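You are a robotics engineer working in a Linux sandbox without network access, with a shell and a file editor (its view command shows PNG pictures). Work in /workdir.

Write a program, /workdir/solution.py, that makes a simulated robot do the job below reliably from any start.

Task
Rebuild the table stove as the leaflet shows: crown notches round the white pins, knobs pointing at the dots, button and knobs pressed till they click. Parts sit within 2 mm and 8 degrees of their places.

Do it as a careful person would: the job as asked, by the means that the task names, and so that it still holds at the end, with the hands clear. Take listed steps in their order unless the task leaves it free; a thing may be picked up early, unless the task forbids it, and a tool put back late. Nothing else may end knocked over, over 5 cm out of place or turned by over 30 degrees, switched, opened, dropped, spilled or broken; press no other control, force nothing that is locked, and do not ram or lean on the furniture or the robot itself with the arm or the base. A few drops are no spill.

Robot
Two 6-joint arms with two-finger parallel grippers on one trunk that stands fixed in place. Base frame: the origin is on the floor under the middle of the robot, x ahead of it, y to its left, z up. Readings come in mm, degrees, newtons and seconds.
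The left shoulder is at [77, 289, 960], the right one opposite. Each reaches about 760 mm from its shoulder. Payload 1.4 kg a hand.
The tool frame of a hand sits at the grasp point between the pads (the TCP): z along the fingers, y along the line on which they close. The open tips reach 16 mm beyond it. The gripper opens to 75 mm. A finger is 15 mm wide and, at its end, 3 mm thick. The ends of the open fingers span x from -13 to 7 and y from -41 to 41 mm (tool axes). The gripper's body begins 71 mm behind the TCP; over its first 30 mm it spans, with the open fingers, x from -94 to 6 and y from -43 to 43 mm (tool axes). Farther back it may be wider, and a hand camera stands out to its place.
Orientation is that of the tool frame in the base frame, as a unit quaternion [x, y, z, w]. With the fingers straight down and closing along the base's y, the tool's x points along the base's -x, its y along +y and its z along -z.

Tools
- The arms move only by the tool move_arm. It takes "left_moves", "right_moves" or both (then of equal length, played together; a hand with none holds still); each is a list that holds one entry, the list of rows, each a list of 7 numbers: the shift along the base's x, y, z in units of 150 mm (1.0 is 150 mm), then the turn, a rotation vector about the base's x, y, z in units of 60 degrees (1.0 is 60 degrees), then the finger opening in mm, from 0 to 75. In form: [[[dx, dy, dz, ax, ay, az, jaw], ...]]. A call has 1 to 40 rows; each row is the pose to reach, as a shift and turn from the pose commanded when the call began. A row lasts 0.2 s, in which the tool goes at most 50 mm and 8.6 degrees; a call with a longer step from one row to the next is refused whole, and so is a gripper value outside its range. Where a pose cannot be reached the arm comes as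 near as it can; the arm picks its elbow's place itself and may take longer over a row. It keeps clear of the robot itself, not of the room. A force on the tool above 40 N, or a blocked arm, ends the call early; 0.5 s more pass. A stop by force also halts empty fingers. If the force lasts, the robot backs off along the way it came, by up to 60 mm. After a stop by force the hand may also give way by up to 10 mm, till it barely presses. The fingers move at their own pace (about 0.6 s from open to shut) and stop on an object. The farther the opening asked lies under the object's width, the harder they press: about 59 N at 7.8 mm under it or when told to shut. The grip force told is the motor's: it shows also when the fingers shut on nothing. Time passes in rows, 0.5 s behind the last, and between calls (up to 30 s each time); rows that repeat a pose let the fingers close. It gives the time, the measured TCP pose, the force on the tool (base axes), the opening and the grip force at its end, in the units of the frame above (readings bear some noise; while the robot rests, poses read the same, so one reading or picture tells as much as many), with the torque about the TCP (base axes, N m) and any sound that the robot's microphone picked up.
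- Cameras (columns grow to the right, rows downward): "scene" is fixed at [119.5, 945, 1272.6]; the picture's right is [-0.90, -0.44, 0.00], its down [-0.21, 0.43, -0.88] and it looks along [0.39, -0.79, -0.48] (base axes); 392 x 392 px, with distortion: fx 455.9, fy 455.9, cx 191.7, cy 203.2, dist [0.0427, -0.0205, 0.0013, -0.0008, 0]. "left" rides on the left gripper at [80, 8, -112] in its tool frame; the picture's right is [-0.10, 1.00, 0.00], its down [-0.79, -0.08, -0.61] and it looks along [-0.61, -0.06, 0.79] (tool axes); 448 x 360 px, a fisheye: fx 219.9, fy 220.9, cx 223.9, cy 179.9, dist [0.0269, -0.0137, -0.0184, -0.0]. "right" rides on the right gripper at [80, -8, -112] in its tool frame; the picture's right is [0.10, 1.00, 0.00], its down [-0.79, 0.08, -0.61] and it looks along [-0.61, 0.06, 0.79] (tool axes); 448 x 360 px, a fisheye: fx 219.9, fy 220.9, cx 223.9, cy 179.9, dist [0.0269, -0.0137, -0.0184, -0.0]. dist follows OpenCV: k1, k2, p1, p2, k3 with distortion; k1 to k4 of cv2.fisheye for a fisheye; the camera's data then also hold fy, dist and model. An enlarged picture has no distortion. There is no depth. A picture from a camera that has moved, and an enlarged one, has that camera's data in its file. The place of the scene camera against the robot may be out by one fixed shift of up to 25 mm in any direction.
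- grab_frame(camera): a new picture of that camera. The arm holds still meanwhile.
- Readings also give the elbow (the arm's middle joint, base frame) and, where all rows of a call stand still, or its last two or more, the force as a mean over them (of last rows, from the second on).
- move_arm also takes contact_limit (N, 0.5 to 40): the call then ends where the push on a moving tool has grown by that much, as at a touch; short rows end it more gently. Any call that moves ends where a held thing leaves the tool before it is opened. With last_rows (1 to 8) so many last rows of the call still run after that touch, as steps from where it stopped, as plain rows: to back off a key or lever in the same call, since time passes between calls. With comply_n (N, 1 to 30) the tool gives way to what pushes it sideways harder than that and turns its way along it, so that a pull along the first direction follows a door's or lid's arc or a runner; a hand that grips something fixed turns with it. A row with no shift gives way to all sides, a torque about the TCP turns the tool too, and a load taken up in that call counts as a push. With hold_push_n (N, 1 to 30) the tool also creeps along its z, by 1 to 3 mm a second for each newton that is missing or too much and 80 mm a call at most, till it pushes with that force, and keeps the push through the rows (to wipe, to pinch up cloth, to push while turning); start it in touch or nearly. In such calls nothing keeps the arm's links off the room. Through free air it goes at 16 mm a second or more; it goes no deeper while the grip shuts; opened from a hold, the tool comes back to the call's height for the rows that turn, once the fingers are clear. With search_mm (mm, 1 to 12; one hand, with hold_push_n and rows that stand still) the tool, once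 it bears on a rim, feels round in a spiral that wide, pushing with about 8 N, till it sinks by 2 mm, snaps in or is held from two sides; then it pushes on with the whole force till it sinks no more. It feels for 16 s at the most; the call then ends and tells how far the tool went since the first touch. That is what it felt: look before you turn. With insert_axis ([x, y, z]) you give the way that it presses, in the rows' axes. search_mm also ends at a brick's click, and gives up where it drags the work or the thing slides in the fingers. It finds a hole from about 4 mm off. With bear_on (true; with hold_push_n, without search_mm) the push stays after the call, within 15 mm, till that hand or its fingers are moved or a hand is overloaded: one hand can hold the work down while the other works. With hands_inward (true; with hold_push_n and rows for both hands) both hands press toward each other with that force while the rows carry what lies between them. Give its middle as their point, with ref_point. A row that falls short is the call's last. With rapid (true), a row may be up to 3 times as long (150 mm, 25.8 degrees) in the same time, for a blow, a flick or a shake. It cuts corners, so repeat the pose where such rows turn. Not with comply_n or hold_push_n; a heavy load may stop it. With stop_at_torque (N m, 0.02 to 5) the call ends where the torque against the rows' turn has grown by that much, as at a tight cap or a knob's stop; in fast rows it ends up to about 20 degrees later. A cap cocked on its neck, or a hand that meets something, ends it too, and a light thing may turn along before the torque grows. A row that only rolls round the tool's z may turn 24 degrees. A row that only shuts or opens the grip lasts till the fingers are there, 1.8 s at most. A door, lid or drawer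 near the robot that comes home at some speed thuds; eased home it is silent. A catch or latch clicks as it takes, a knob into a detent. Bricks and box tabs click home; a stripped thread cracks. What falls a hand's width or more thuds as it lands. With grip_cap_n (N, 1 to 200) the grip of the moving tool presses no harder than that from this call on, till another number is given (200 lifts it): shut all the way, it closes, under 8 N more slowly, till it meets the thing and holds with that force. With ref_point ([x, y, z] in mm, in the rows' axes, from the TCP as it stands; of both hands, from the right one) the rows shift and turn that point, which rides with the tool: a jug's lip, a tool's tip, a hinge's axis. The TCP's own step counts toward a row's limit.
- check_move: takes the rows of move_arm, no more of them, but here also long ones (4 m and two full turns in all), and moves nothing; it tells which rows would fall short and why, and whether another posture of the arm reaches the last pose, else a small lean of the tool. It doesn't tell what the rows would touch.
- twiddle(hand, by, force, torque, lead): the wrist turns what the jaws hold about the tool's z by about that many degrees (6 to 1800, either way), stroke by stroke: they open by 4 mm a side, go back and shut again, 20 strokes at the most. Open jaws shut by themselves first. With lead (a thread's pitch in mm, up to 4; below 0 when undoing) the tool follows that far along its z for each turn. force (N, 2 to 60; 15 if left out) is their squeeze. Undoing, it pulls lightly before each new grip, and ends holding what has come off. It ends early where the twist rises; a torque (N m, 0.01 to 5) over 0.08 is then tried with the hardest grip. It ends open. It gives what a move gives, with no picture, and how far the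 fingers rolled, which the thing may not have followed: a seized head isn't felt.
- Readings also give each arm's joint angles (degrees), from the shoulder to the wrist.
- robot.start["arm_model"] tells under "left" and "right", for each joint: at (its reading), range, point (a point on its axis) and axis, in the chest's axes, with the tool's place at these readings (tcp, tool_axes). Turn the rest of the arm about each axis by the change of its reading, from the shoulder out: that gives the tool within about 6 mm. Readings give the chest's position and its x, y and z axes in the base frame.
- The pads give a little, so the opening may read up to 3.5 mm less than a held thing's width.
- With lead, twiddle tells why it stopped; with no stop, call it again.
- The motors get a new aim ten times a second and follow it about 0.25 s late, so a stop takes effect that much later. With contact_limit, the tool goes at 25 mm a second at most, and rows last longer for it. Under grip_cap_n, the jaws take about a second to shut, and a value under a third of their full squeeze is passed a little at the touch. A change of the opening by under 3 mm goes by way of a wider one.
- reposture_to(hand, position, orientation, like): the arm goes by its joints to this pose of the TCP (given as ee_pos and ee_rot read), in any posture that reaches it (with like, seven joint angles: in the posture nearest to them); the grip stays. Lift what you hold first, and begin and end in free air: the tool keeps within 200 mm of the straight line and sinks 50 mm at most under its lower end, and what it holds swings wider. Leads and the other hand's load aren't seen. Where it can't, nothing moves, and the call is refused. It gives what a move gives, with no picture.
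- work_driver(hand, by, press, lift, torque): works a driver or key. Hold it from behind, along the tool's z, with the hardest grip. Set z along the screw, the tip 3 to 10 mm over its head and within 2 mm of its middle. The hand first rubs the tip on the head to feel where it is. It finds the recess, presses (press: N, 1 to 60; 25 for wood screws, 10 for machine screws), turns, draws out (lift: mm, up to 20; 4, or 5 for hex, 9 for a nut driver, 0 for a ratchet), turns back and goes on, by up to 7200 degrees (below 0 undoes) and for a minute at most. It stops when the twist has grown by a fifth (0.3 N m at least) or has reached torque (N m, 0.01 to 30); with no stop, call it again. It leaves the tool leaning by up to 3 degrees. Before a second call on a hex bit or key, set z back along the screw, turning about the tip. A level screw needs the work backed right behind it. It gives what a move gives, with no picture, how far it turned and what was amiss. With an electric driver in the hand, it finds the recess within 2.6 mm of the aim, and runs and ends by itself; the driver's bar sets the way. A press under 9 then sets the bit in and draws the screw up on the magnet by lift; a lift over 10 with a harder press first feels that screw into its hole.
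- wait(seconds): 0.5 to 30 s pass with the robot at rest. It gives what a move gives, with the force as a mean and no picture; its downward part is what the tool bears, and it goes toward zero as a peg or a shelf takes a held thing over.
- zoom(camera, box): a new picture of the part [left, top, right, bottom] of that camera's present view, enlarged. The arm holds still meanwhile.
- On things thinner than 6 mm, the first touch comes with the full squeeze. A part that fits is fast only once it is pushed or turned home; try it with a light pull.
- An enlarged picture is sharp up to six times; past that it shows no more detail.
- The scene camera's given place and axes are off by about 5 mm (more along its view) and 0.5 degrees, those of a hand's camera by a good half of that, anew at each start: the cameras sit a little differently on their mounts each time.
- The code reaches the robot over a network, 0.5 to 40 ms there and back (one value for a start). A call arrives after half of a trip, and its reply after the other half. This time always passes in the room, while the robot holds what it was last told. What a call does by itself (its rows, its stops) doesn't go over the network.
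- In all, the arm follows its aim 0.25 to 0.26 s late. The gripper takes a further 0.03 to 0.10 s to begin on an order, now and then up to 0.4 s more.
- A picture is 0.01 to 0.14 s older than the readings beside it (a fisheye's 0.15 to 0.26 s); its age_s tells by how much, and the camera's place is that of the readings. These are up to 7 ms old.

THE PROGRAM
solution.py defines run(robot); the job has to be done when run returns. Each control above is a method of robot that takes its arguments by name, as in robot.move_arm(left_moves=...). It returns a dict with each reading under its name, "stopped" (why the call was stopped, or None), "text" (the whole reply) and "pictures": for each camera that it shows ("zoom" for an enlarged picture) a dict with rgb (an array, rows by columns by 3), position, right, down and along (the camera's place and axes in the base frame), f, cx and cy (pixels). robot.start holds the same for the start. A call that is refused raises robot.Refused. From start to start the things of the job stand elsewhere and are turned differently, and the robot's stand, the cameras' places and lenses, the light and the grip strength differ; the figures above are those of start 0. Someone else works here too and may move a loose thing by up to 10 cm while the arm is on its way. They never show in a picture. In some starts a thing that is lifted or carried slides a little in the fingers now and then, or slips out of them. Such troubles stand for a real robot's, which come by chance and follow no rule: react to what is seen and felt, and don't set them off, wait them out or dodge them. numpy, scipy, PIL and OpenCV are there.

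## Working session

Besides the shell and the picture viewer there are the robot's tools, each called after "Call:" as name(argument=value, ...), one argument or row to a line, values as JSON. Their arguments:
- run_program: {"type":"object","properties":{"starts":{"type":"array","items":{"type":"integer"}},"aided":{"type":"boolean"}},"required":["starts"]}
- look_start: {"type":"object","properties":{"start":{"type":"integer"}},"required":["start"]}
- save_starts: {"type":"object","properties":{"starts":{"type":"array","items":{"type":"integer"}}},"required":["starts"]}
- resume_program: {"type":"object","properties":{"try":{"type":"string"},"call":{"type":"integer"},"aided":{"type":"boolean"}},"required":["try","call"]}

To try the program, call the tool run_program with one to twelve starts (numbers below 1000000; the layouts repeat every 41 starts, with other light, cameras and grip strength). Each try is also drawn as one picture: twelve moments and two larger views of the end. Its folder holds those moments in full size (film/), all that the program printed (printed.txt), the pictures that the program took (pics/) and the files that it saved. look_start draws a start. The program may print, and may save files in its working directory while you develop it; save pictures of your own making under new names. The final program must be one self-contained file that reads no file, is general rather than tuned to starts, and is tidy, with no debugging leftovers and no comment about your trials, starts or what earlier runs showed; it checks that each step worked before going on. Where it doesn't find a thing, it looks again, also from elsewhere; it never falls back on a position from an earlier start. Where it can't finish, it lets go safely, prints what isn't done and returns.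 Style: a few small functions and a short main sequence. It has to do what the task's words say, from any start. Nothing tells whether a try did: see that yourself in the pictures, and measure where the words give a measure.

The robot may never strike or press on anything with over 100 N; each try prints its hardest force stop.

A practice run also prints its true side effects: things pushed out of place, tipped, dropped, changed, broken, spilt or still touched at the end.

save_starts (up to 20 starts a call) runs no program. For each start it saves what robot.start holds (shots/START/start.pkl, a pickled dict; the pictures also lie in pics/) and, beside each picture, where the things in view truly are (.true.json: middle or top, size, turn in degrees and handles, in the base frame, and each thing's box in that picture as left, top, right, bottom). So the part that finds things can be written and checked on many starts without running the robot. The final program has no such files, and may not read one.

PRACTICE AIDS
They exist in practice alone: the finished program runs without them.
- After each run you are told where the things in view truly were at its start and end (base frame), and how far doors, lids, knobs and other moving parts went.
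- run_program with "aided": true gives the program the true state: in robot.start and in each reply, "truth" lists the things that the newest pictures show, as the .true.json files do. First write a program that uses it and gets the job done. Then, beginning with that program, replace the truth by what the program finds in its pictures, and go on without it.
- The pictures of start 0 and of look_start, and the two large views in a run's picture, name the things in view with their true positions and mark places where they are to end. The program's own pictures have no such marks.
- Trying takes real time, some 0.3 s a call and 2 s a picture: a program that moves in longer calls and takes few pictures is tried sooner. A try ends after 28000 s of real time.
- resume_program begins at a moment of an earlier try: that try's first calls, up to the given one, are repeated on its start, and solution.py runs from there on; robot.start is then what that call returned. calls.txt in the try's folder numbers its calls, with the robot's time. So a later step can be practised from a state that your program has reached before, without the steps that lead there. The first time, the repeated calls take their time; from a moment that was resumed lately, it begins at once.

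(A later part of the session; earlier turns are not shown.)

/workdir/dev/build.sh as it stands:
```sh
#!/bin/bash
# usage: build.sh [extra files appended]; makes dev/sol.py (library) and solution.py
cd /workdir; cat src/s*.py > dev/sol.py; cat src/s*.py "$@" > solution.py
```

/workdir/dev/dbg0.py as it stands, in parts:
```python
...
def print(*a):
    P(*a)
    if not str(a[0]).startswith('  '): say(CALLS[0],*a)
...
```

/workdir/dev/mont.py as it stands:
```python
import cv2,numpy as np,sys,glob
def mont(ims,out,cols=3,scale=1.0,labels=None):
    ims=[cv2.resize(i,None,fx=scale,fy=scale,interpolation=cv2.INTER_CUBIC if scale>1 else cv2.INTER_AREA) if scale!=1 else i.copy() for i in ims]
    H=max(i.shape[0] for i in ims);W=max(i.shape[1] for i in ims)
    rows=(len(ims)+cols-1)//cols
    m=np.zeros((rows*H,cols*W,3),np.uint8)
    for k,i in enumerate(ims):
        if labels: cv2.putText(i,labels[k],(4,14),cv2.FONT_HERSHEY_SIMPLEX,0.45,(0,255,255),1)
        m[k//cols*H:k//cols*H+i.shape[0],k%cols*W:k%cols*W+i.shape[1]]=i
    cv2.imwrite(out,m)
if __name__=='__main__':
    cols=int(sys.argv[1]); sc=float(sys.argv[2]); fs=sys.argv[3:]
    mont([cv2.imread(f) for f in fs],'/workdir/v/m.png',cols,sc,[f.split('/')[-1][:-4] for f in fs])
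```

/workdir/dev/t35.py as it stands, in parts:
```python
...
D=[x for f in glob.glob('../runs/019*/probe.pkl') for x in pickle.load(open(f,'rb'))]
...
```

```bash
cd /workdir; cat src/s8_bench.py src/s9a_plan.py
```

```text
# ---------------------------------------------------------------- what stands where

@dataclass(eq=False)
class Seat:
    kind: Kind
    pose: np.ndarray    # in the stove's frame
    depth: float        # how far the part sinks from its first touch


@dataclass(eq=False)
class Part:
    kind: Kind
    pose: np.ndarray
    seat: Seat = None


class Bench:
    """All that is known of the table. Only one arm works at a time; the other is parked."""

    def __init__(self, arms, stove, large_side):
        self.arms, self.stove, self.large_side = arms, stove, large_side
        self.home = apply(stove, STOVE_MIDDLE)
        self.boards, self.pegs, self.parts, self.mishaps = [], [], [], []
        self.working, self.lost_at, self.stove_doubted = None, None, False
        self.lookouts = {arm: lookouts(arm, self.terrain(), 20000) for arm in arms}

    def seats(self):
        """The seats in the leaflet's order; within a step the farthest comes first."""
        burners = self.large_side * BURNER_Y, -self.large_side * BURNER_Y
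        steps = [[Seat(kind, shift(0, y, height), depth) for kind, y in zip(kinds, burners)]
                 for kinds, height, depth in ((CROWNS, 1.85, 12), (RINGS, 23, 4.5), (CAPS, 28.6, 5.5), ([SUPPORT] * 2, 0.2, 5))]
        steps.append([Seat(kind, shift(STEM_X, y, 1), 10) for kind, y in ((BUTTON, 0), (KNOB, BURNER_Y), (KNOB, -BURNER_Y))])
        return [seat for step in steps for seat in sorted(step, key=lambda seat: -(self.stove @ seat.pose)[0, 3])]

    def loose(self, kind):
        return [part for part in self.parts if part.kind is kind and not part.seat]

    def forget(self, part):
        self.parts.remove(part)
        self.lost_at = apply(part.pose, part.kind.shape.middle)

    def missing(self):
        return [kind for kind in KINDS if sum(part.kind is kind for part in self.parts) < kind.count]

    def built(self):
        """Shape and pose, in the stove's frame, of the stove and of all that is fitted to it."""
        return [(STOVE_SHAPES[self.large_side], np.eye(4))] + [(part.kind.shape, part.seat.pose) for part in self.parts if part.seat]

    def ground(self):
        """The heights of the flat tops on which a part can lie."""
        return Terrain(self.boards + [apply(self.stove, STOVE_BOX)]).heights

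    def terrain(self, without=None, floor=TABLE):
        things = [(shape, self.stove @ pose) for shape, pose in self.built()]
        things += [(part.kind.shape, part.pose) for part in self.parts if not part.seat and part is not without]
        hulls = [apply(pose, hull) for shape, pose in things for hull in shape.hulls]
        room = surroundings(*self.home[:2], parts=[(*part.pose[:2, 3], part.kind.shape.radius) for part in self.parts if not part.seat])
        return Terrain(hulls + self.pegs + room + [apply(self.stove, GAS_INLET)], np.maximum(self.ground(), floor))

    def use(self, arm):
        if self.working not in (None, arm):
            park(self.working, self.terrain(floor=830))
        self.working = arm


# ---------------------------------------------------------------- finding the parts

def sight(arm, tools, spots, terrain):
    """For each tool pose, which of the spots its camera shows well: near, steeply, past the fingers and unhidden."""
    cameras = tools @ arm.lens
    x, y, z = np.moveaxis(apply(inv(cameras), spots), -1, 0)
    i, j = np.nonzero((abs(x) < 0.66 * z) & (y < -0.15 * z) & (y > -0.85 * z))
    eyes = cameras[i, :3, 3]
    good = (norm(eyes - spots[j], axis=1) < np.minimum(430, (eyes - spots[j])[:, 2] / 0.7)) & unhidden(spots[j], eyes, terrain)
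    shown = np.zeros(x.shape, np.float32)
    shown[i[good], j[good]] = 1
    return shown


def unhidden(spots, eye, terrain):
    return np.all([terrain.depth(spots + part * (eye - spots), 2) < 0 for part in (0, 0.05, 0.1, 0.17, 0.27, 0.4, 0.6)], 0)


def flatten(view, places, terrain):
    """The picture's colours at the cells of the map, and which cells it shows."""
    pixels = view.project(places).astype(np.float32)
    shown = cv2.remap(view.clear, pixels, None, cv2.INTER_NEAREST) > 0
    shown[shown] = unhidden(places[shown] + [0, 0, 1], view.eye, terrain)
    return cv2.remap(view.colours, pixels, None, cv2.INTER_LINEAR, borderMode=cv2.BORDER_REPLICATE), shown


def cell_offsets(count):
    """The cells round a middle one, in mm, as complex numbers."""
    return 2 * (np.arange(-count, count + 1)[:, None] + 1j * np.arange(-count, count + 1))


def likeness(kinds, colours, shown):
    """For each kind, how much there is round each cell of a circle of edges and of a patch of its colour."""
    dx, dy = (cv2.Sobel(colours, -1, *order) / (8 * np.sqrt(colours + 8)) for order in ((0, 1), (1, 0)))
    edges = np.square(dx + 1j * dy).sum(2) * shown
    edges /= abs(edges) + 0.25
    layers = []
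    for kind in kinds:
        radius = 64 if kind is SUPPORT else kind.width / 2
        z = cell_offsets(int(0.6 * radius) + 8)
        ring = np.exp(2j * np.angle(z) - 0.5 * ((abs(z) - radius) / min(1 + 0.08 * radius, 3.5)) ** 2)
        rounds = (cv2.filter2D(edges.real, -1, ring.real) + cv2.filter2D(edges.imag, -1, ring.imag)) / abs(ring).sum()
        inside, around = abs(abs(z) - radius) < 5 if kind is SUPPORT else abs(z) < radius, abs(abs(z) - 1.2 * radius - 10) < 4
        patch = cv2.filter2D(tint(colours, kind.colour) * shown, -1, inside / inside.sum() - around / around.sum())
        layers.append(rounds * (1 if kind in CROWNS else np.clip(0.3 + 4 * patch, 0.3, 1)) + patch)
    return np.array(layers, np.float32)


def scan(bench, area):
    """Photographs an area of the map from above, with postures that vary from call to call."""
    terrain, places = bench.terrain(), Terrain.places(bench.ground() + 12)
    beside_stove = area & (terrain.widened[16] > places[..., 2] + 30) & (terrain.widened[16] < STOVE_TOP + 1)
    spots = np.vstack([places[::step, ::step][cells[::step, ::step]] for step, cells in ((15, area), (6, beside_stove))])
    spots, views = spots[terrain.depth(spots, 6) < 0], []
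    for arm in sorted(bench.arms, key=lambda arm: arm is not bench.working):
        chosen = RANDOM.permutation(len(bench.lookouts[arm][0]))[:4000]
        joints, tools = (array[chosen] for array in bench.lookouts[arm])
        shown = sight(arm, tools, spots, terrain)
        wanted = np.where((spots[:, 1] * arm.foot[1] > 0) | (arm is not bench.working and bool(views)), 1, 0.1)
        while (shown @ wanted).max() >= min(4, 0.1 * len(spots) + 1):
            best = (shown @ wanted * (1 - abs(joints - arm.joints).max(1) / 600)).argmax()
            bench.use(arm)
            arm.travel(tools[best], bench.terrain(floor=830))
            views.append(arm.look(np.vstack([spots[shown[best] > 0] + corner for corner in block(-30, 30, -30, 30, 0)])))
            left = shown[best] == 0
            spots, shown, wanted = spots[left], shown[:, left], wanted[left]
    return views


def find_boards(bench, views):
    """Puts the two wooden boards, with the pegs of the wider one, on the map."""
    wood, nearness = np.zeros((2,) + Terrain.SIZE, np.float32)
    terrain, places, z = bench.terrain(), Terrain.places(BOARD), cell_offsets(100)
    for view in views:
        colours, shown = flatten(view, places, terrain)
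        near = shown * (view.eye[2] - BOARD) / norm(places - view.eye, axis=2) ** 2
        redness = np.clip(25 * (colours[..., 0] - colours[..., 1]) / (colours[..., 0] + colours[..., 1] + 10), -1, 1)
        wood, nearness = np.where(near > nearness, redness, wood), np.maximum(near, nearness)
    for x, y, pegs in ((145, 110, ((76, 19), (-76, 14))), (160, 85, ())):
        matches = []
        for yaw in range(-14, 15):
            turned = z * np.exp(-1j * np.radians(yaw))
            outside = np.maximum(abs(turned.real) - x, abs(turned.imag) - y)
            match = cv2.filter2D(wood, -1, np.clip(-outside / 2, -1, 1) * (abs(outside) < 24), borderType=cv2.BORDER_CONSTANT)
            matches.append((match.max(), shift(*places.reshape(-1, 3)[match.argmax()]) @ turn("z", yaw)))
        pose = max(matches, key=lambda match: match[0])[1]
        bench.boards.append(apply(pose, block(-x, x, -y, y, 0)))
        bench.pegs += [apply(pose, circle(0, offset, 7.5, radius)) for offset, radius in pegs]
        cv2.fillConvexPoly(wood, Terrain.cells(bench.boards[-1])[:, ::-1].copy(), 0)


def laid(kind, poses):
    """The poses, shifted so that the part's middle is over the origin and its lowest point at no height."""
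    x, y, _ = np.moveaxis(apply(poses, kind.shape.middle), -1, 0)
    return shift(-x, -y, -apply(poses, kind.shape.points)[..., 2].min(-1)) @ poses


def attitudes(kind, rest):
    """The ways in which a part may lie at about this lean."""
    tilts = [(0, 1), (8, 6)] if kind is SUPPORT else [(0, 36)] if rest == 90 else [(0, 1), (11, 6), (21, 11), (31, 15)]
    return laid(kind, np.array([turn("z", way) @ turn("y", rest + tilt) @ turn("z", spin - way) for tilt, count in tilts
                                for way in np.arange(count) * 360 / count
                                for spin in np.arange(0, 90 if kind is SUPPORT else 1, 7.5)]))


def best_fit(view, kind, poses, play):
    """The best fit of a part that lies within play of one of these poses. In doubt it is taken to lie level."""
    def merit(fit):
        return fit.score - 0.1 * (slant(fit.pose) > 4)

    def fitted(pose):
        tilt = 1.5 if slant(pose) < 4 else 6
        return close_in(view, kind.shape, pose, (tilt, tilt, kind.spin_leeway, 6, 6, 4))

    ranked, fits = search(view, kind.shape, poses, play), []
    for pose in [pose for pose in ranked[8:] if slant(pose) < 4][:1] + ranked[:8]:
        fits.append(fitted(pose))
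        if merit(fits[-1]) > 0.78:
            break
    best = max(fits, key=merit)
    return max(best, fitted(best.pose), key=merit)


def steadied(view, kind, fit, axis=None):
    """The fit, drawn as far as the picture allows toward an axis that is near its own; by default, a level one."""
    own, middle = fit.pose[:3, 2], apply(fit.pose, kind.shape.middle)
    axis = unit(own * ([1, 1, 0] if abs(own[2]) < 0.7 else [0, 0, 1])) if axis is None else axis
    if own @ axis < cos(9):
        return fit
    expected = from_twist(np.r_[np.degrees(np.cross(own, axis)), middle]) @ shift(*-middle) @ fit.pose
    return refine(view, kind.shape, fit.pose, (3, 2, 2, 2), (1, 1, kind.spin_leeway, 5, 5, 5), expected)


def headed(view, kind, fit, least):
    """The fit, turned to where the picture shows the part's notch or pointer, if it shows that clearly enough."""
    pose, clarity = spun(view, kind.shape, fit.pose) if kind.turns == 1 and lean(fit.pose) < 120 else (None, -1)
    return refine(view, kind.shape, pose, (4, 3, 2, 2), (1, 1, 5, 5, 5, 5)) if clarity >= least else fit


def hulls_of(kind, pose):
    """Convex pieces of a part, without the open ring of a pan support."""
    return [apply(pose, hull) for hull in kind.shape.hulls[:-1 if kind is SUPPORT else None]]


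def belief(view, kind, fit):
    """A fit's score, with a bonus where the picture has the part's colour there."""
    colours = view.colours[(view.silhouette(hulls_of(kind, fit.pose)) & view.clear) > 0]
    return fit.score + 0.4 * (0.6 if kind is SUPPORT else min(tint(colours, kind.colour).sum() / (len(colours) + 1), 0.7))


def hide_by_stove(bench, view, point):
    """Leaves out of a picture what the stove may hide of things that lie below its top."""
    if point[2] < STOVE_TOP - 20:
        view.cover([apply(bench.stove, STOVE_BOX)])


def identify(bench, view, spot, kinds):
    """The new part, of one of these kinds, that a picture shows near a spot or on what stands there; or None."""
    top, found = min(bench.terrain().widened[6][tuple(Terrain.cells(spot))], spot[2] + 45), []
    hide_by_stove(bench, view, spot)
    for kind, height in product(kinds, [spot[2], top][:1 + (top > spot[2] + 15)]):
        for rest in kind.rests:
            fit = best_fit(view, kind, shift(*spot[:2], height) @ attitudes(kind, rest), 26)
            fit = headed(view, kind, steadied(view, kind, fit), 0)
            middle, lowest = apply(fit.pose, kind.shape.middle), apply(fit.pose, kind.shape.points)[:, 2].min()
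            new = all(norm(apply(part.pose, part.kind.shape.middle) - middle) > 17 for part in bench.parts if alike(part.kind, kind))
            if new and fit.seen > 0.55 and spot[2] - 16 < lowest < top + 16 and belief(view, kind, fit) > 0.75:
                found.append(((fit.score - 0.4) * fit.count ** 0.5 * (0.8 if rest else 1), Part(kind, fit.pose)))
    return max(found, key=lambda entry: entry[0], default=(0, None))[1]


def alike(one, other):
    return one.colour == other.colour and (one is SUPPORT) == (other is SUPPORT)


def close_up(bench, spot, radius, avoid=()):
    """A picture of a spot from above, if possible not from near the eyes to avoid."""
    options, terrain = [], bench.terrain()
    for arm in bench.arms:
        joints, tools = bench.lookouts[arm]
        eyes = (tools @ arm.lens)[:, :3, 3]
        costs = view_costs(arm, tools, spot, 250) + abs(joints - arm.joints).max(1) / 30 + 3 * (arm is not bench.working)
        costs += 20 * ~unhidden(spot + [0, 0, 25], eyes, terrain) + sum(8 * np.exp(-(norm(eyes - eye, axis=1) / 100) ** 2) for eye in avoid)
        options.append((costs.min(), arm, tools[costs.argmin()]))
    _, arm, tool = min(options, key=lambda option: option[0])
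    bench.use(arm)
    arm.travel(tool, bench.terrain(floor=830))
    return arm.look(np.vstack([circle(*spot + [0, 0, z], radius) for z in (0, 0.5 * radius)]))


def inspect(bench, spot, kind):
    """Takes a close look at a spot on the ground for a missing part like this kind. Whether there is one."""
    view = close_up(bench, spot, 95 if kind is SUPPORT else 52)
    part = identify(bench, view, spot, [other for other in bench.missing() if alike(other, kind)])
    bench.parts += [part] if part else []
    return bool(part)


def gather(bench, views, area):
    """Inspects the likeliest things in these pictures, till no part is missing or too many looks were in vain."""
    ground, terrain, kinds, in_vain = bench.ground(), bench.terrain(), bench.missing(), 0
    places, merits = Terrain.places(ground), np.zeros((len(kinds),) + Terrain.SIZE, np.float32)
    for view in views:
        merits = np.maximum(merits, likeness(kinds, *flatten(view, places + [0, 0, 14], terrain)))
    merits *= area * np.where(terrain.heights > ground + 1, 0.6, 1)
    while merits.max() > 0.33 and in_vain < 7:
        k, i, j = np.unravel_index(merits.argmax(), merits.shape)
        in_vain += not inspect(bench, places[i, j], kinds[k])
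        merits[[alike(kind, kinds[k]) for kind in kinds]] *= norm(places[..., :2] - places[i, j, :2], axis=2) > 20
        merits[[kind not in bench.missing() for kind in kinds]] = 0
        merits[[kind is not SUPPORT for kind in kinds]] *= np.where(bench.terrain().widened[6] > terrain.widened[6], 0.3, 1)


def table_area(bench, middle=None):
    """The cells in which a part may lie: on the table and within reach, and near the middle if one is given."""
    places = Terrain.places(0)
    x, y, _ = np.moveaxis(places, -1, 0)
    area = (x > bench.home[0] - 260) & (y < 730) & (np.hypot(x - 60, abs(y) - 300) < 750)
    return area if middle is None else area & (np.hypot(x - middle[0], y - middle[1]) < 150)


def survey(bench):
    area = table_area(bench) & (bench.ground() < STOVE_TOP)
    views = scan(bench, area)
    find_boards(bench, views)
    gather(bench, views, area)
    if bench.missing():
        gather(bench, scan(bench, area), area)


def look_again(bench, kind):
    """Searches for a missing part: where it was lost, then round there, and then all over the table."""
    middle, bench.lost_at = bench.lost_at, None
    if middle is not None:
        inspect(bench, np.r_[middle[:2], bench.ground()[tuple(Terrain.cells(middle))]], kind)
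    for area in [table_area(bench, middle)] * (middle is not None) + [table_area(bench)] * 2:
        if kind in bench.missing():
            gather(bench, scan(bench, area), area)


# ---------------------------------------------------------------- choosing grips and stops

AZIMUTHS, TILTS = np.arange(5, 360, 10), np.arange(-180, 180, 5)
NEVER = 1000.0


@dataclass
class Leg:
    """One move of a part: to its "seat", to a "stop" where it can be gripped better, or to "turn" it over there."""
    cost: float
    way: str = None
    arm: Arm = None
    part: Part = None
    grip: np.ndarray = None     # the tool's pose in the part's frame
    goal: np.ndarray = None
    stove: np.ndarray = None    # the stove's pose as this arm has last seen it
    held: np.ndarray = None     # the part's pose in the tool frame, from the grip till the fingers open


def grips(kind):
    """Tool poses in a part's frame, by azimuth, variant and tilt.

    A pan support is held at its near or its far corner. Any other part is held across its middle or, for more reach,
    with the very fingertips and a little more tilt.
    """
    variants = [(60, 0), (-60, 0)] if kind is SUPPORT else [(0, 0), (-5, 0), (-5, 2), (-5, 3.5)]
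    offsets, extra = np.array(variants, float).T[..., None] * (1 if kind is SUPPORT else np.sign(TILTS))
    waists = np.where(abs(TILTS) > 90, min(kind.waist, kind.shape.height - 7), kind.waist) + abs(extra)
    return turn("z", AZIMUTHS[:, None, None]) @ shift(offsets, 0, waists) @ turn("y", 180 - TILTS - extra) @ shift(-3, 0, -12)


def opening(kind):
    return kind.width + (16 if kind is SUPPORT else 10)


def hover(kind):
    return 80 if kind is SUPPORT else 55


def clearance_costs(bench, tools, gaps, terrain):
    """What poses of the hand cost: for coming near things, for leaning, for a blocked view, and for mishaps there."""
    tips = apply(tools, np.vstack([hand_points(gap)[:14] for gap in gaps]))
    rest = apply(tools, hand_points(max(gaps))[14:])
    costs = np.square(2 * np.clip(terrain.depth(tips, 2).max(-1) + 1.5, 0, None)) + 0.4 * np.clip(terrain.depth(tips, 6).max(-1), 0, 30)
    costs += np.square(np.clip(terrain.depth(rest, 6).max(-1) + 6, 0, None)) + 0.1 * np.clip(terrain.depth(rest, 16).max(-1) + 15, 0, 30)
    costs += np.square((180 - lean(tools)) / 35) + 2 * np.square(lean(tools @ turn("y", 148)) / 75) ** 2
    costs += 8 * ~unhidden(apply(tools, [10, 0, 3]), apply(tools, [80, 0, -112]), terrain)
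    for tool in bench.mishaps:
        costs += 5 * np.exp(-np.square((tools - tool)[..., :3, :] / [0.5, 0.5, 0.5, 30]).sum((-1, -2)))
    return np.where(costs < 40, costs, NEVER)


def reach_costs(arm, kind, tools):
    leeway = np.minimum(arm.leeway(tools), arm.leeway(raised(tools, hover(kind))))
    return np.where(leeway > 1.5, 6 * np.exp(-np.maximum(leeway, 0) / 5), NEVER)


def grip_costs(bench, kind, pose, terrain, variants=4):
    """What the grips of the first few variants cost on a part at this pose, by arm and by grip."""
    tools = pose @ grips(kind)[:, :variants]
    downward, costs = lean(tools) > 102, np.full((2,) + tools.shape[:3], NEVER, np.float32)
    costs[:, downward] = (clearance_costs(bench, tools[downward], (kind.width, opening(kind)), terrain)
                          + [reach_costs(arm, kind, tools[downward]) for arm in bench.arms])
    return costs


def handicap(kind):
    """What a grip costs by itself."""
    return NEVER * (AZIMUTHS[:, None, None] % 90 != 45) if kind is SUPPORT else np.array([[0], [3], [4], [6]])


def by_spin(costs):
    """Grip costs by arm, by a turn of the part about its axis in steps of 10 degrees, and by grip."""
    return np.stack([np.roll(costs, -steps, 1) for steps in range(36)], 1)


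def free_spots(bench, kind, terrain):
    """Some places, well apart, where the ground is flat and clear for a part."""
    ground, room = bench.ground(), disc(kind.shape.radius + 9)
    flat = cv2.dilate(terrain.heights, room) - cv2.erode(ground, room) < 1
    places = Terrain.places(ground)[::10, ::10][flat[::10, ::10]]
    places = places[(places[:, 0] > bench.boards[0][:, 0].min()) & (places[:, 0] < 620) & (places[:, 1] > -380) & (places[:, 1] < 560)]
    spots = []
    for place in sorted(places, key=lambda place: np.hypot(place[0] - 330, place[1])):
        if all(norm(place - spot) > 38 + 0.12 * abs(place[1]) for spot in spots):
            spots.append(place)
    return spots[:40]


def resting(bench, part):
    """A part's pose with the small error of its height taken out."""
    points = apply(part.pose, part.kind.shape.points)
    sunk = (bench.ground()[tuple(Terrain.cells(points).T)] - points[:, 2]).max()
    return raised(part.pose, sunk) if -8 < sunk < 17 and slant(part.pose) < 3 else part.pose


def stops(bench, kind, terrain):
    """Free spots, each with what the grips cost on a part that stands there."""
    return [(shift(*spot), grip_costs(bench, kind, shift(*spot), terrain, 1 + (kind is SUPPORT)))
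            for spot in free_spots(bench, kind, terrain)]


def toppling(kind, rest):
    """What it costs to let a part go so that it topples to this lean: by the tool's tilt, and by the grip's."""
    off = abs((TILTS[:, None] - TILTS - rest + 180) % 360 - 180) / (30 if 90 in kind.rests and kind not in RINGS else 65)
    return np.where(off <= 1, 8 * off ** 2, NEVER)


def turn_over(bench, part, start, places):
    """The first leg of the cheapest way to get a part upright, by setting it down in other attitudes."""
    kind, hands = part.kind, np.array([costs[:, :, 0] for _, costs in places])     # by spot, arm, azimuth and tilt
    rests = (0,) if kind in RINGS else kind.rests + (-90,) * (90 in kind.rests)
    falls = np.array([toppling(kind, rest) for rest in rests])
    later = np.full((len(rests), len(places), 1, 36, 1), NEVER)
    later[0] = hands.min((1, 2, 3), keepdims=True) / 2
    for _ in range(3):
        puts = hands + later
        onward = (puts.min((1, 3))[..., None] + falls[:, None]).min((0, 2))        # by arm and the grip's tilt
        for r, rest in enumerate(rests[1:], 1):
            picks = hands + np.roll(onward, rest // 5, 1)[:, None]
            later[r] = picks.min((1, 2, 3) if rest == 180 else (1, 3), keepdims=True) + 8
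    totals = start + onward[:, None, None]
    k, *grip = np.unravel_index(totals.argmin(), totals.shape)
    ends = puts[:, :, k] + falls[:, None, None, :, grip[2]]
    r, spot, azimuth, tilt = np.unravel_index(ends.argmin(), ends.shape)
    leaning = TILTS[tilt] - TILTS[grip[2]]
    ahead = kind.width / 2 * (1 - cos(leaning - rests[r])) * np.sign(sin(rests[r] - leaning))
    goal = turn("z", AZIMUTHS[azimuth]) @ shift(ahead, 0, 0) @ laid(kind, turn("y", -leaning) @ turn("z", -AZIMUTHS[grip[0]]))
    return Leg(totals.min() + 10, "turn", bench.arms[k], part, grips(kind)[tuple(grip)], places[spot][0] @ goal)


def plan(bench, part, seat):
    """The first leg of the cheapest way to bring a part to its seat."""
    kind, terrain = part.kind, bench.terrain(without=part)
    start = grip_costs(bench, kind, resting(bench, part), terrain) + handicap(kind)
    if lean(part.pose) > 50:
        return turn_over(bench, part, start, stops(bench, kind, terrain))

    def leg(way, goal, costs):
        totals = start[:, None] + costs
        k, steps, *grip = np.unravel_index(totals.argmin(), totals.shape)
        return Leg(totals.min(), way, bench.arms[k], part, grips(kind)[tuple(grip)], goal @ turn("z", 10 * steps))

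    seated = by_spin(grip_costs(bench, kind, bench.stove @ seat.pose, terrain))
    seated += NEVER * (np.arange(36) * kind.turns % 36 > 0)[:, None, None, None]
    last = seated.min(1, keepdims=True) + handicap(kind)
    legs = [leg("seat", bench.stove @ seat.pose, seated)]
    if legs[0].cost > start.min() + last.min() + 4:
        for pose, costs in stops(bench, kind, terrain):
            costs = by_spin(costs)
            legs.append(leg("stop", pose, costs + 3 + (costs + last).min((0, 2, 3, 4), keepdims=True)))
    return min(legs, key=lambda leg: leg.cost)
```

```bash
cd /workdir; cat src/s9b_act.py; cat dev/dbg0.py dev/dbg1.py dev/t35.py dev/ed.py dev/st.py
```

```text
# ---------------------------------------------------------------- measuring from close by

def outline(kind, pose, margin):
    """Points round a part, for aiming the camera."""
    return apply(pose, np.vstack([circle(0, 0, z, kind.shape.radius + margin) for z in (-margin / 2, kind.shape.height + margin / 2)]))


def matched(pose, like, turns=0):
    """The pose, turned about its axis by steps of a full turn / turns, or freely, to lie nearest to another."""
    step = 360 / turns if turns else 1e-6
    return pose @ turn("z", step * np.round(heading(inv(pose) @ like) / step))


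def track(view, kind, pose, play, axis=None):
    """Fits a part that should lie within play of a pose, and level unless its axis is given."""
    fit = close_in(view, kind.shape, pose, (4, 4, kind.spin_leeway, 3, 3, 3))
    if fit.score < 0.72:
        tilts = from_twist(np.array([(a, b, 0, 0, 0, 0) for a in (0, -9, 9) for b in (0, -9, 9)], float))
        fit = max(fit, best_fit(view, kind, pose @ tilts, play), key=lambda fit: fit.score)
    fit.pose = matched(fit.pose, pose, kind.turns * (kind.turns > 1))
    fit = steadied(view, kind, fit, axis)
    from_above = unit(apply(inv(fit.pose), view.eye) - kind.shape.middle)[2] > cos(55)
    return headed(view, kind, fit, 0.2) if from_above else fit


def measure_loose(bench, arm, part):
    """Measures a part that lies before the hand."""
    view = arm.look(outline(part.kind, part.pose, 14))
    hide_by_stove(bench, view, apply(part.pose, part.kind.shape.middle))
    fit = track(view, part.kind, part.pose, 14)
    if belief(view, part.kind, fit) < 0.65:
        raise Mishap(f"the {part.kind.name} is not where it lay")
    part.pose = fit.pose


def holds(arm, kind):
    return arm.jaw == 0 and max(0.5 * kind.shape.height * (kind is not SUPPORT), 1.2) < arm.gap < kind.width + 12


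def measure_held(leg):
    """Measures how a part lies in the fingers."""
    arm, kind = leg.arm, leg.part.kind
    if not holds(arm, kind):
        raise Dropped
    view = arm.look(outline(kind, arm.tool @ leg.held, 6))
    pose, pivot = arm.tool @ leg.held, arm.tool @ shift(3, 0, 12)
    fit = track(view, kind, pose, 6, pose[:3, 2])
    if fit.score < 0.5:
        swung = pivot @ turn("y", np.arange(-60, 61, 10)) @ inv(pivot) @ pose
        fit = max(fit, track(view, kind, best_fit(view, kind, swung, 10).pose, 3, pose[:3, 2]), key=lambda fit: fit.score)
    if fit.score < 0.3:
        raise Mishap(f"the {kind.name} can't be made out in the fingers")
    leg.held = inv(arm.tool) @ fit.pose


def seat_seen(bench, leg, seat, pose):
    """Measures the stove round a seat, the part being at this pose. Returns where the part has to go."""
    view = leg.arm.look(apply(bench.stove @ seat.pose, circle(0, 0, 0, 110)))
    view.cover(hulls_of(seat.kind, pose))
    shape, fits = Assembly(bench.built(), seat.pose[:3, 3], 220), []
    for play in (0, 3, 6, 12) if leg.stove is not None else (3, 0, 6, 12):
        guess = bench.stove if leg.stove is None else leg.stove
        guess = search(view, shape, guess[None], play)[0] if play else guess
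        fits.append(close_in(view, shape, guess, (0.7, 0.7, 1, 4, 4, 3), bench.stove))
        if fits[-1].score > 0.6:
            break
    best = max(fits, key=lambda fit: fit.score)
    if best.score < 0.3:
        bench.stove_doubted = True
        raise Mishap("the stove is not where it stood")
    leg.stove = best.pose
    return best.pose @ inv(bench.stove) @ leg.goal


def find_stove_again(bench):
    """Looks for the stove from above, in case it was pushed."""
    shape, eyes = Assembly(bench.built(), np.zeros(3), 300), []
    for _ in range(2):
        view = close_up(bench, bench.stove[:3, 3], 300, eyes)
        poses = search(view, shape, bench.stove @ turn("z", np.arange(-24, 25, 1.5)), 120)[:3]
        fit = max((close_in(view, shape, pose, (0.7, 0.7, 2, 5, 5, 3)) for pose in poses), key=lambda fit: fit.score)
        if fit.score > 0.4:
            bench.stove = shift(*fit.pose[:2, 3], STOVE_TOP) @ turn("z", heading(fit.pose))
            break
        eyes.append(view.eye)
    bench.stove_doubted = False


def misplacement(bench, leg, seat):
    """How far a part that was let go lies off its seat, as shares of what the pictures' errors allow."""
    kind, view = seat.kind, leg.arm.look(outline(seat.kind, leg.part.pose, 12))
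    fit = track(view, kind, leg.part.pose, 8)
    goal = seat_seen(bench, leg, seat, fit.pose)
    turned = to_twist(inv(goal) @ matched(fit.pose, goal, kind.turns))
    off, ray = apply(fit.pose, kind.shape.middle) - apply(goal, kind.shape.middle), unit(view.eye - goal[:3, 3])
    return np.array([norm(turned[:2]) / 6, abs(turned[2]) / 5.5, norm(np.cross(off, ray)) / 2.4, abs(off @ ray) / 4.5,
                     0.3 / (fit.score + 0.01)])


# ---------------------------------------------------------------- picking up and setting down

def backed_off(tool, distance):
    """The tool's pose drawn back, as steeply as the plane between its fingers allows."""
    return shift(*distance * unit(np.array([0, 0, 1]) - tool[2, 1] * tool[:3, 1])) @ tool


def lower(arm, target):
    """Slides gently to the target, till it is there or something holds the hand up. Returns by how much it fell short."""
    for _ in range(4):
        height = arm.tool[2, 3]
        arm.slide(target, 4, contact_limit=16)
        if apart(arm.tool, target)[0] < 0.9 or height - arm.tool[2, 3] < 0.5 < arm.tool[2, 3] - target[2, 3] - 1:
            break
    return arm.tool[2, 3] - target[2, 3]


def let_go(leg, distance):
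    """Opens the fingers and draws the hand back."""
    arm, part = leg.arm, leg.part
    if leg.held is not None:
        part.pose, leg.held = arm.tool @ leg.held, None
    arm.set_jaw(max(opening(part.kind), arm.gap + 8 * (arm.jaw == 0)), 2)
    arm.slide(backed_off(arm.tool, distance))


def approach(bench, leg):
    """Brings the open fingers just over a part, measuring it on the way. False if it lies otherwise than planned."""
    arm, part, planned = leg.arm, leg.part, leg.part.pose
    bench.use(arm)
    arm.jaw = opening(part.kind)
    if not arm.travel(backed_off(part.pose @ leg.grip, hover(part.kind)), bench.terrain()):
        raise Mishap(f"the hand didn't get to the {part.kind.name}")
    measure_loose(bench, arm, part)
    distance, turned = apart(part.pose, planned)
    if distance > 9 or turned > 7:
        return False
    if lower(arm, backed_off(part.pose @ leg.grip, 24)) > 4:
        raise Mishap(f"the hand didn't get down to the {part.kind.name}")
    if part.kind is not SUPPORT:
        measure_loose(bench, arm, part)
    lower(arm, backed_off(part.pose @ leg.grip, 21))
    return True


def pick(leg):
    """Grips and lifts the part under the fingers."""
    arm, part, kind = leg.arm, leg.part, leg.part.kind
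    if lower(arm, part.pose @ leg.grip) < min(5, 0.75 * (kind.shape.height - kind.waist)):
        arm.set_jaw(0)
    if not holds(arm, kind):
        raise Mishap(f"the fingers missed the {kind.name}")
    leg.held = inv(arm.tool) @ part.pose
    arm.slide(raised(arm.tool, hover(kind)))
    if not holds(arm, kind):
        raise Dropped


def carry(bench, leg, height):
    """Takes a held part to some height over its goal, and measures it there."""
    load = apply(leg.held, leg.part.kind.shape.points[::5])
    arrived = leg.arm.travel(raised(leg.goal, height) @ inv(leg.held), bench.terrain(without=leg.part), load)
    measure_held(leg)
    if not arrived:
        raise Mishap(f"the hand didn't get there with the {leg.part.kind.name}")


def set_down(leg):
    """Lowers a held part till it bears on the ground at its goal."""
    leg.arm.settle(raised(leg.goal, 8) @ inv(leg.held))
    leg.arm.slide(raised(leg.goal, -4) @ inv(leg.held), 3)


def put_back(bench, leg, origin):
    """Takes a part that is still held to where it came from."""
    leg.goal = origin
    leg.arm.slide(raised(leg.arm.tool, 30))
    with suppress(Mishap):
        carry(bench, leg, 45)
    if holds(leg.arm, leg.part.kind):
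        set_down(leg)


# ---------------------------------------------------------------- fitting parts to the stove

def aim(bench, leg, seat):
    """Brings a held part right over its seat. Returns the tool's pose for the seated part."""
    arm = leg.arm
    for _ in range(4):
        target = seat_seen(bench, leg, seat, arm.tool @ leg.held) @ inv(leg.held)
        distance, turned = apart(arm.tool, raised(target, seat.depth + 4))
        if arm.leeway(target) < -1:
            raise Mishap(f"the {seat.kind.name} has turned too far in the fingers")
        arm.settle(raised(target, seat.depth + 4), 8, 0.5)
        if distance < 4 and turned < 2:
            break
        measure_held(leg)
    return target


def insert(arm, target, seat):
    """Lowers a part by 9 mm from the rim of its seat; where it catches, tries all round. Whether it went in."""
    above = arm.aim
    for x, y, _ in np.vstack([np.zeros(3), circle(0, 0, 0, 1.7)[::3], circle(0, 0, 0, 3.2)[1::2]]):
        if x or y:
            arm.settle(shift(x, y, seat.depth + 3) @ target, 4, 0.6)
        arm.slide(shift(x, y, seat.depth - 9) @ target, 2.5)
        if arm.tool[2, 3] - target[2, 3] < max(seat.depth - 3.3, 1.8):
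            return True
        arm.play(np.array([above] * 2))
    return False


def press(arm, target, seat):
    """Pushes an inserted part home, a knob or the button till it snaps in, and eases off. Whether that worked."""
    flush, snaps = raised(arm.aim, 9 - seat.depth), seat.kind in (KNOB, BUTTON)

    def home():
        return "snap" in arm.sounds or "click" in arm.sounds if snaps else arm.tool[2, 3] - target[2, 3] < 2.2

    for beyond in (6, 11, 18, 26) if snaps else (4, 9):
        if not home():
            arm.play(raised(flush, np.linspace((arm.aim - flush)[2, 3], -beyond, 5)[[1, 2, 3, 4, 4]]))
    done = home()
    arm.play(raised(flush, np.full(2, -2)))
    return done


def fit_part(bench, leg, seat):
    """Sets a held part into its seat and checks it there."""
    arm, part = leg.arm, leg.part
    for _ in range(2):
        target, arm.sounds = aim(bench, leg, seat), ""
        if insert(arm, target, seat) and press(arm, target, seat):
            break
        arm.slide(raised(target, seat.depth + 25))
        measure_held(leg)
    else:
        raise Mishap(f"the {part.kind.name} doesn't go in")
    let_go(leg, hover(part.kind))
    if misplacement(bench, leg, seat).max() > 1:
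        raise Mishap(f"the {part.kind.name} doesn't sit right")
    part.seat = seat


def move(bench, leg, seat):
    """Carries out a leg. After a mishap the hand is empty, and the part has to be looked for anew."""
    part, tried = leg.part, [leg.part.pose @ leg.grip]
    try:
        if not approach(bench, leg):
            return
        origin = part.pose
        pick(leg)
        tried.append(leg.goal @ leg.grip)
        carry(bench, leg, seat.depth + 25 if leg.way == "seat" else 45)
        if leg.way == "seat":
            return fit_part(bench, leg, seat)
        set_down(leg)
        let_go(leg, hover(part.kind))
        if leg.way == "turn":
            bench.forget(part)
    except Mishap as mishap:
        bench.mishaps.append(tried[0 if isinstance(mishap, Dropped) else -1])
        with suppress(Mishap):
            if holds(leg.arm, part.kind):
                put_back(bench, leg, origin)
        let_go(leg, 25)
        bench.forget(part)
        raise


def fill(bench, seat):
    """Brings a part to this seat, by as many legs and new tries as it takes. Whether that worked."""
    for _ in range(16):
        try:
            if bench.stove_doubted:
                find_stove_again(bench)
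            if seat.kind in bench.missing():
                look_again(bench, seat.kind)
            leg = min((plan(bench, part, seat) for part in bench.loose(seat.kind)), key=lambda leg: leg.cost, default=None)
            if not leg:
                return False
            if leg.cost >= NEVER:
                bench.forget(leg.part)
                raise Mishap(f"no grip was found for the {seat.kind.name}")
            move(bench, leg, seat)
            if leg.part.seat:
                return True
        except Mishap as mishap:
            print("Trying again:", mishap)
    return False


def run(robot):
    arms = [Arm(robot, "left"), Arm(robot, "right")]
    try:
        bench = Bench(arms, *study_stove(arms))
        survey(bench)
        to_do = bench.seats()
        while to_do and fill(bench, to_do[0]):
            to_do.pop(0)
        bench.use(None)
        print("Not done: " + ", ".join(seat.kind.name for seat in to_do) if to_do else "The stove is rebuilt.")
    except Mishap as mishap:
        print("The stove is not rebuilt:", mishap)


# ---- development hooks
import pickle, time, traceback, os, re
np.set_printoptions(precision=2, suppress=True, linewidth=170)
LOG=[]; T0=time.time(); LAST={}; CALLS=[0]; BENCH=[]; VIEW=[]
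ALL=open('all.txt','w'); say=print
def P(*a): say('%4d %4.0f'%(CALLS[0],LAST.get('clock',0)),*a,file=ALL,flush=True)
def print(*a):
    P(*a)
    if not str(a[0]).startswith('  '): say(CALLS[0],*a)
def wrap(name,owner=None):
    def deco(f):
        old=getattr(owner,name) if owner else globals()[name]
        new=lambda *a,**k:f(old,*a,**k)
        setattr(owner,name,new) if owner else globals().__setitem__(name,new)
    return deco
class Spy:
    def __init__(s,r): s.r=r; s.start=r.start; s.Refused=r.Refused
    def __getattr__(s,n):
        def f(**k):
            o=getattr(s.r,n)(**k); CALLS[0]+=1; LAST.update(o); return o
        return f
@wrap('look',Arm)
def _(old,self,points):
    v=old(self,points); v.n=len(LOG); v.tool=self.tool
    LOG.append(dict(kind='look',side=self.side,rgb=v.rgb,f=v.focal,c=v.centre,pose=v.pose.copy(),reading=self.reading.copy(),gap=self.gap,flaws=self.flaws.copy(),mount=self.mount,tool=self.tool,tag=traceback.extract_stack()[-3].name,fits=[],call=CALLS[0],white=self.white.copy(),truth=LAST.get('truth'))); VIEW[:]=[v]; return v
def extra(r): return ' | '.join(l for l in r['text'].split('\n') if l.strip() and not l.startswith(('left_','right_','chest','clock','left joints','right joints')))[:230]
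@wrap('play',Arm)
def _(old,self,readings,**o):
    try: r=old(self,readings,**o)
    except Mishap as m: P('  move raised',m,'z %.1f'%self.tool[2,3],'gap',self.gap,extra(LAST)); raise
    d=apart(self.reading,readings[-1]); x=extra(r)
    if r['stopped'] or d[0]>12 or 'hold_push_n' in o or re.search('reach|short|sound|click|thud|heard',x): P('  move',self.side[0],{k:v for k,v in o.items() if k!='insert_axis'},np.array(d),'z %.1f'%self.tool[2,3],'F',self.force,x)
    return r
@wrap('find_stove')
def _(old,view,sides=(1,-1)):
    r=old(view,sides)
    if not r: P('no stove in',view.n)
    return r
def note(view,kind,fit): LOG[view.n]['fits'].append((kind.name,fit.pose,fit.score))
@wrap('track')
def _(old,view,kind,pose,play,*k):
    f=old(view,kind,pose,play,*k); LOG[view.n]['prior']=pose; note(view,kind,f); P('  v%d'%view.n,LOG[view.n]['tag'],'%.2f'%f.score,to_twist(inv(pose)@f.pose).round(1)); return f
@wrap('close_in')
def _(old,view,shape,*a):
    f=old(view,shape,*a)
    if isinstance(shape,Assembly): view.stoves=getattr(view,'stoves',[])+[f]
    return f
@wrap('seat_seen')
def _(old,bench,leg,seat,pose):
    try: return old(bench,leg,seat,pose)
    finally:
        view=VIEW[0]; f=max(view.stoves,key=lambda f:f.score); LOG[view.n]['fits'].append(('stove',f.pose,f.score))
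        LOG[view.n].update(part=(seat.kind.name,pose),built=[(p.kind.name,p.seat.pose) for p in bench.parts if p.seat],large=bench.large_side,seat=seat.pose,stove=bench.stove)
        P('  v%d'%view.n,'stove %.2f'%f.score,to_twist(inv(bench.stove@seat.pose)@f.pose@seat.pose).round(1))
@wrap('identify')
def _(old,bench,view,spot,kinds):
    LOG[view.n].update(spot=spot,kinds=[k.name for k in kinds],state=snapshot(bench)); p=old(bench,view,spot,kinds)
    if p: f=refine(view,p.kind.shape,p.pose,(2,),(1,)*6); note(view,p.kind,f)
    P('v%d'%view.n,spot.round(),*((p.kind.name,'%.2f'%f.score,p.pose[:3,3].round(),'tilt %.0f'%lean(p.pose)) if p else ('nothing',))); return p
@wrap('move')
def _(old,bench,leg,seat):
    P('LEG',leg.way,leg.part.kind.name,leg.arm.side,'cost %.1f tilt %.0f off %.0f'%(leg.cost,180-lean(leg.grip),norm(apply(leg.grip,[3,0,12])[:2])),leg.part.pose[:3,3].round(),'->',leg.goal[:3,3].round()); old(bench,leg,seat)
@wrap('pick')
def _(old,leg):
    try: old(leg)
    finally:
        if leg.held is not None: P('  gap %.1f'%leg.arm.gap,'off',to_twist(leg.grip@leg.held).round(1))
@wrap('misplacement')
def _(old,bench,leg,seat):
    m=old(bench,leg,seat); P('  seated?',seat.kind.name,m.round(2)); return m
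@wrap('scan')
def _(old,bench,area):
    LOG.append(snapshot(bench)); v=old(bench,area); P('scan',len(v),'views',[k.name for k in bench.missing()][:3]); return v
@wrap('press')
def _(old,arm,target,seat):
    n=CALLS[0]; r=old(arm,target,seat); P('  press',r,'calls',CALLS[0]-n,(arm.tool-target)[:3,3].round(1),'F',arm.force); return r
@wrap('lower')
def _(old,arm,target,*a):
    s=old(arm,target,*a)
    if abs(s)>1.2: P('  lower short %.1f'%s,(arm.tool-target)[:2,3].round(1),'F',arm.force)
    return s
@wrap('insert')
def _(old,arm,target,seat):
    n=CALLS[0]; r=old(arm,target,seat); P('  insert',r,'calls',CALLS[0]-n,(arm.tool-target)[:3,3].round(1),'F',arm.force); return r
def snapshot(b):
    ar=[dict(white=a.white,flaws=a.flaws,jaw=a.jaw,aim=a.aim,mount=a.mount,fisheye={k:(v if k!='rgb' else np.zeros((360,448,0))) for k,v in a.fisheye.items()}) for a in b.arms]
    return dict(kind='state',call=CALLS[0],arms=ar,stove=b.stove,home=b.home,large=b.large_side,boards=list(b.boards),pegs=list(b.pegs),working=b.arms.index(b.working) if b.working else None,
                parts=[(p.kind.name,p.pose,p.seat.pose if p.seat else None) for p in b.parts])
def restore(robot,st):
    arms=[]
    for side,d in zip(('left','right'),st['arms']):
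        a=Arm.__new__(Arm); a.robot,a.side=robot,side; a.foot=np.array([60.,300. if side=='left' else -300.,960.]); a.white=np.ones(3); a.__dict__.update(d); a.sounds=''; arms.append(a)
        if robot: a.note(robot.start)
        else: a.reading=a.aim; a.gap=a.jaw
    b=Bench(arms,st['stove'],st['large']); b.home,b.boards,b.pegs=st['home'],st['boards'],st['pegs']; b.working=None if st['working'] is None else arms[st['working']]
    K={k.name:k for k in KINDS}; seats=b.seats()
    b.parts=[Part(K[n],p,None if s is None else min((t for t in seats if t.kind is K[n]),key=lambda t:norm(t.pose-s))) for n,p,s in st['parts']]
    return b
@wrap('plan')
def _(old,bench,part,seat):
    LOG.append(snapshot(bench)); return old(bench,part,seat)
@wrap('survey')
def _(old,bench):
    P('stove',bench.home.round(1),'%.1f'%heading(bench.stove),bench.large_side,'c',[a.flaws[16:].round() for a in bench.arms]); old(bench)
@wrap('run')
def _(old,robot):
    robot=Spy(robot)
    try:
        old(robot)
    except Exception: print(traceback.format_exc()[-900:])
    finally:
        pickle.dump(LOG,open('log.pkl','wb')); print('END calls',CALLS[0],'pics',sum(e['kind']=='look' for e in LOG),'real %.0f cpu %.0f'%(time.time()-T0,time.process_time()))


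# ---- development: probe the self-collision check, then flip parts on purpose
def probe(bench,n):
    rng=np.random.default_rng(int(abs(bench.home[0])*1000)); out=[]
    for arm in bench.arms:
        bench.use(arm); arm.travel(arm.tool_at(np.array([0,10,90,80,0,0.])),bench.terrain(floor=830)); sg=np.sign(arm.foot[1]); k=0
        while k<n//2:
            T=shift(rng.uniform(160,330),sg*rng.uniform(-330,640),rng.uniform(747,830))@turn('z',rng.uniform(0,360))@turn('y',180-rng.uniform(-50,50))
            if arm.leeway(T)<3: continue
            k+=1; R=forward(arm.foot,arm.joints_for(T)); F=forward(arm.foot,arm.joints_for(T)*[1,0,0,0,1,1]+[0,20,80,75,0,0])
            try: t=arm.robot.check_move(**arm.rows(np.array([F,R])))['text']
            except Exception as e: t='REFUSED '+str(e)
            out.append((arm.side,R,t))
    pickle.dump(out,open('probe.pkl','wb'))
def flip(bench,part,leaning):
    kind=part.kind; terrain=bench.terrain(without=part); start=grip_costs(bench,kind,resting(bench,part),terrain,1); best=(NEVER,)
    for spot in free_spots(bench,CROWNS[0],terrain)[2:14:2]:
        if spot[2]>760: continue
        for az in range(0,360,45):
            goal=shift(*spot+[0,0,22])@turn('z',az)@laid(kind,turn('y',leaning)); tot=start[:,None]+by_spin(grip_costs(bench,kind,goal,terrain,1))
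            k,steps,*g=np.unravel_index(tot.argmin(),tot.shape)
            if tot.min()<best[0]: best=(tot.min(),Leg(tot.min(),'stop',bench.arms[k],part,grips(kind)[tuple(g)],goal@turn('z',10*steps)))
    if best[0]>=NEVER: return P('no flip for',kind.name)
    leg=best[1]; P('FLIP',kind.name,leaning,leg.goal[:3,3].round())
    if not approach(bench,leg) and not approach(bench,leg): return
    pick(leg); carry(bench,leg,40); leg.arm.settle(leg.goal@inv(leg.held)); let_go(leg,40); bench.forget(part); look_again(bench,kind)
@wrap('survey')
def _(old,bench):
    old(bench); probe(bench,300)
    for part,leaning in zip([p for k in (CROWNS[1],CAPS[0],CAPS[1],KNOB,BUTTON,RINGS[0]) for p in bench.loose(k)],(125,120,120,135,120,135,90)):
        try: flip(bench,part,leaning)
        except Mishap as m: P('flip failed',m)
from ut import *
import re,collections
D=[x for f in glob.glob('../runs/019*/probe.pkl') for x in pickle.load(open(f,'rb'))]
if __name__=='__main__':
    c=collections.Counter(re.sub(r'-?[\d.]+','#',t) for _,_,t in D)
    for k,v in c.most_common(8): print(v,k[:420].replace('\n',' / '))
def sub(f,a,b):
    f='/workdir/'+f; s=open(f).read(); assert s.count(a)==1,(f,a,s.count(a)); open(f,'w').write(s.replace(a,b))
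def between(f,a,b,new):
    f='/workdir/'+f; s=open(f).read(); i=s.index(a); j=s.index(b,i) if b else len(s); open(f,'w').write(s[:i]+new+s[j:])
from ut import *
src=open('/workdir/dev/dbg0.py').read()
exec(src[src.index('def restore'):src.index("@wrap('plan')")])
def state(run,call):
    return restore(None,[e for e in load(run) if e['kind']=='state' and e['call']<=call][-1])
```

```bash
cd /workdir/dev; cat ut.py; ./build.sh dev/dbg0.py; python3 t35.py; python3 - <<'E'
from t35 import *
print(len(D))
for s,R,t in D[:6]: print(s,R[:3,3].round(),t[:600].replace('\n',' / '))
E
```

```text
from sol import *
import pickle,sys,time,glob
from mont import mont
np.set_printoptions(precision=2, suppress=True, linewidth=170)
def load(run): return pickle.load(open(f'/workdir/runs/{run}/log.pkl','rb'))
def mkview(e,pose=None,white=None):
    v=View(dict(rgb=e['rgb'],f=e['f'],cx=e['c'][0],cy=e['c'][1]),e['pose'] if pose is None else pose,e.get('white',np.ones(3)) if white is None else white)
    tool=v.pose@inv(e['pose'])@e['tool']
    v.cover([apply(tool,h) for h in finger_hulls(e['gap'])])
    return v
def draw(v,shape,pose,scale=2,col=(255,0,255),im=None):
    if im is None: im=cv2.resize(v.rgb[...,::-1],None,fx=scale,fy=scale,interpolation=cv2.INTER_CUBIC)
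    px=v.project(apply(pose,shape.edges(apply(inv(pose),v.eye))[:,:3]))
    for u in px[v.shows(px)]:
        u=np.round((u+.5)*scale-.5).astype(int); im[u[1]-(scale>1.5):u[1]+1+(scale>1.5),u[0]-(scale>1.5):u[0]+1+(scale>1.5)]=col
        if scale<=1.5: pass
    return im
def crop(im,v,pts,scale,size=600):
    px=(v.project(pts)+.5)*scale; c=(px.min(0)+px.max(0))/2; h=max((px.max(0)-px.min(0)).max()/2*1.1,20)
    return cv2.resize(cv2.getRectSubPix(im,(int(2*h),int(2*h)),tuple(np.round(c).tolist())),(size,size),interpolation=cv2.INTER_NEAREST if 2*h<size else cv2.INTER_AREA)
791 every row is in reach
102 right hand would fall short: row # (row #: the arm would meet the robot's body; short by # mm and # degrees; no clear posture reaches the last pose from here)
92 left hand would fall short: row # (row #: the arm would meet the robot's body; short by # mm and # degrees; no clear posture reaches the last pose from here)
84 left hand would fall short: row # (row #: the arm would meet the robot's body; short by # mm and # degrees; no clear posture reaches the last pose from here; it does with the tool turned by [#, #, #] degrees about the base axes)
73 right hand would fall short: row # (row #: the arm would meet the robot's body; short by # mm and # degrees; no clear posture reaches the last pose from here; it does with the tool turned by [#, #, #] degrees about the base axes)
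9 left hand would fall short: row # (row #: joint # at its end (# is at the shoulder); short by # mm and # degrees; another posture of the arm reaches the last pose)
8 right hand would fall short: row # (row #: joint # at its end (# is at the shoulder); short by # mm and # degrees; another posture of the arm reaches the last pose)
7 left hand would fall short: row #, # (row #: joint # at its end (# is at the shoulder); short by # mm and # degrees; no clear posture reaches the last pose from here)
1200
left [237. -25. 794.] every row is in reach
left [288. 548. 793.] every row is in reach
left [315. -56. 798.] every row is in reach
left [179. 125. 761.] every row is in reach
left [ 301. -202.  802.] left hand would fall short: row 2 (row 2: the arm would meet the robot's body; short by 34.0 mm and 3.0 degrees; no clear posture reaches the last pose from here; it does with the tool turned by [-11.0, 4.0, -9.0] degrees about the base axes)
left [297. 150. 805.] every row is in reach
```

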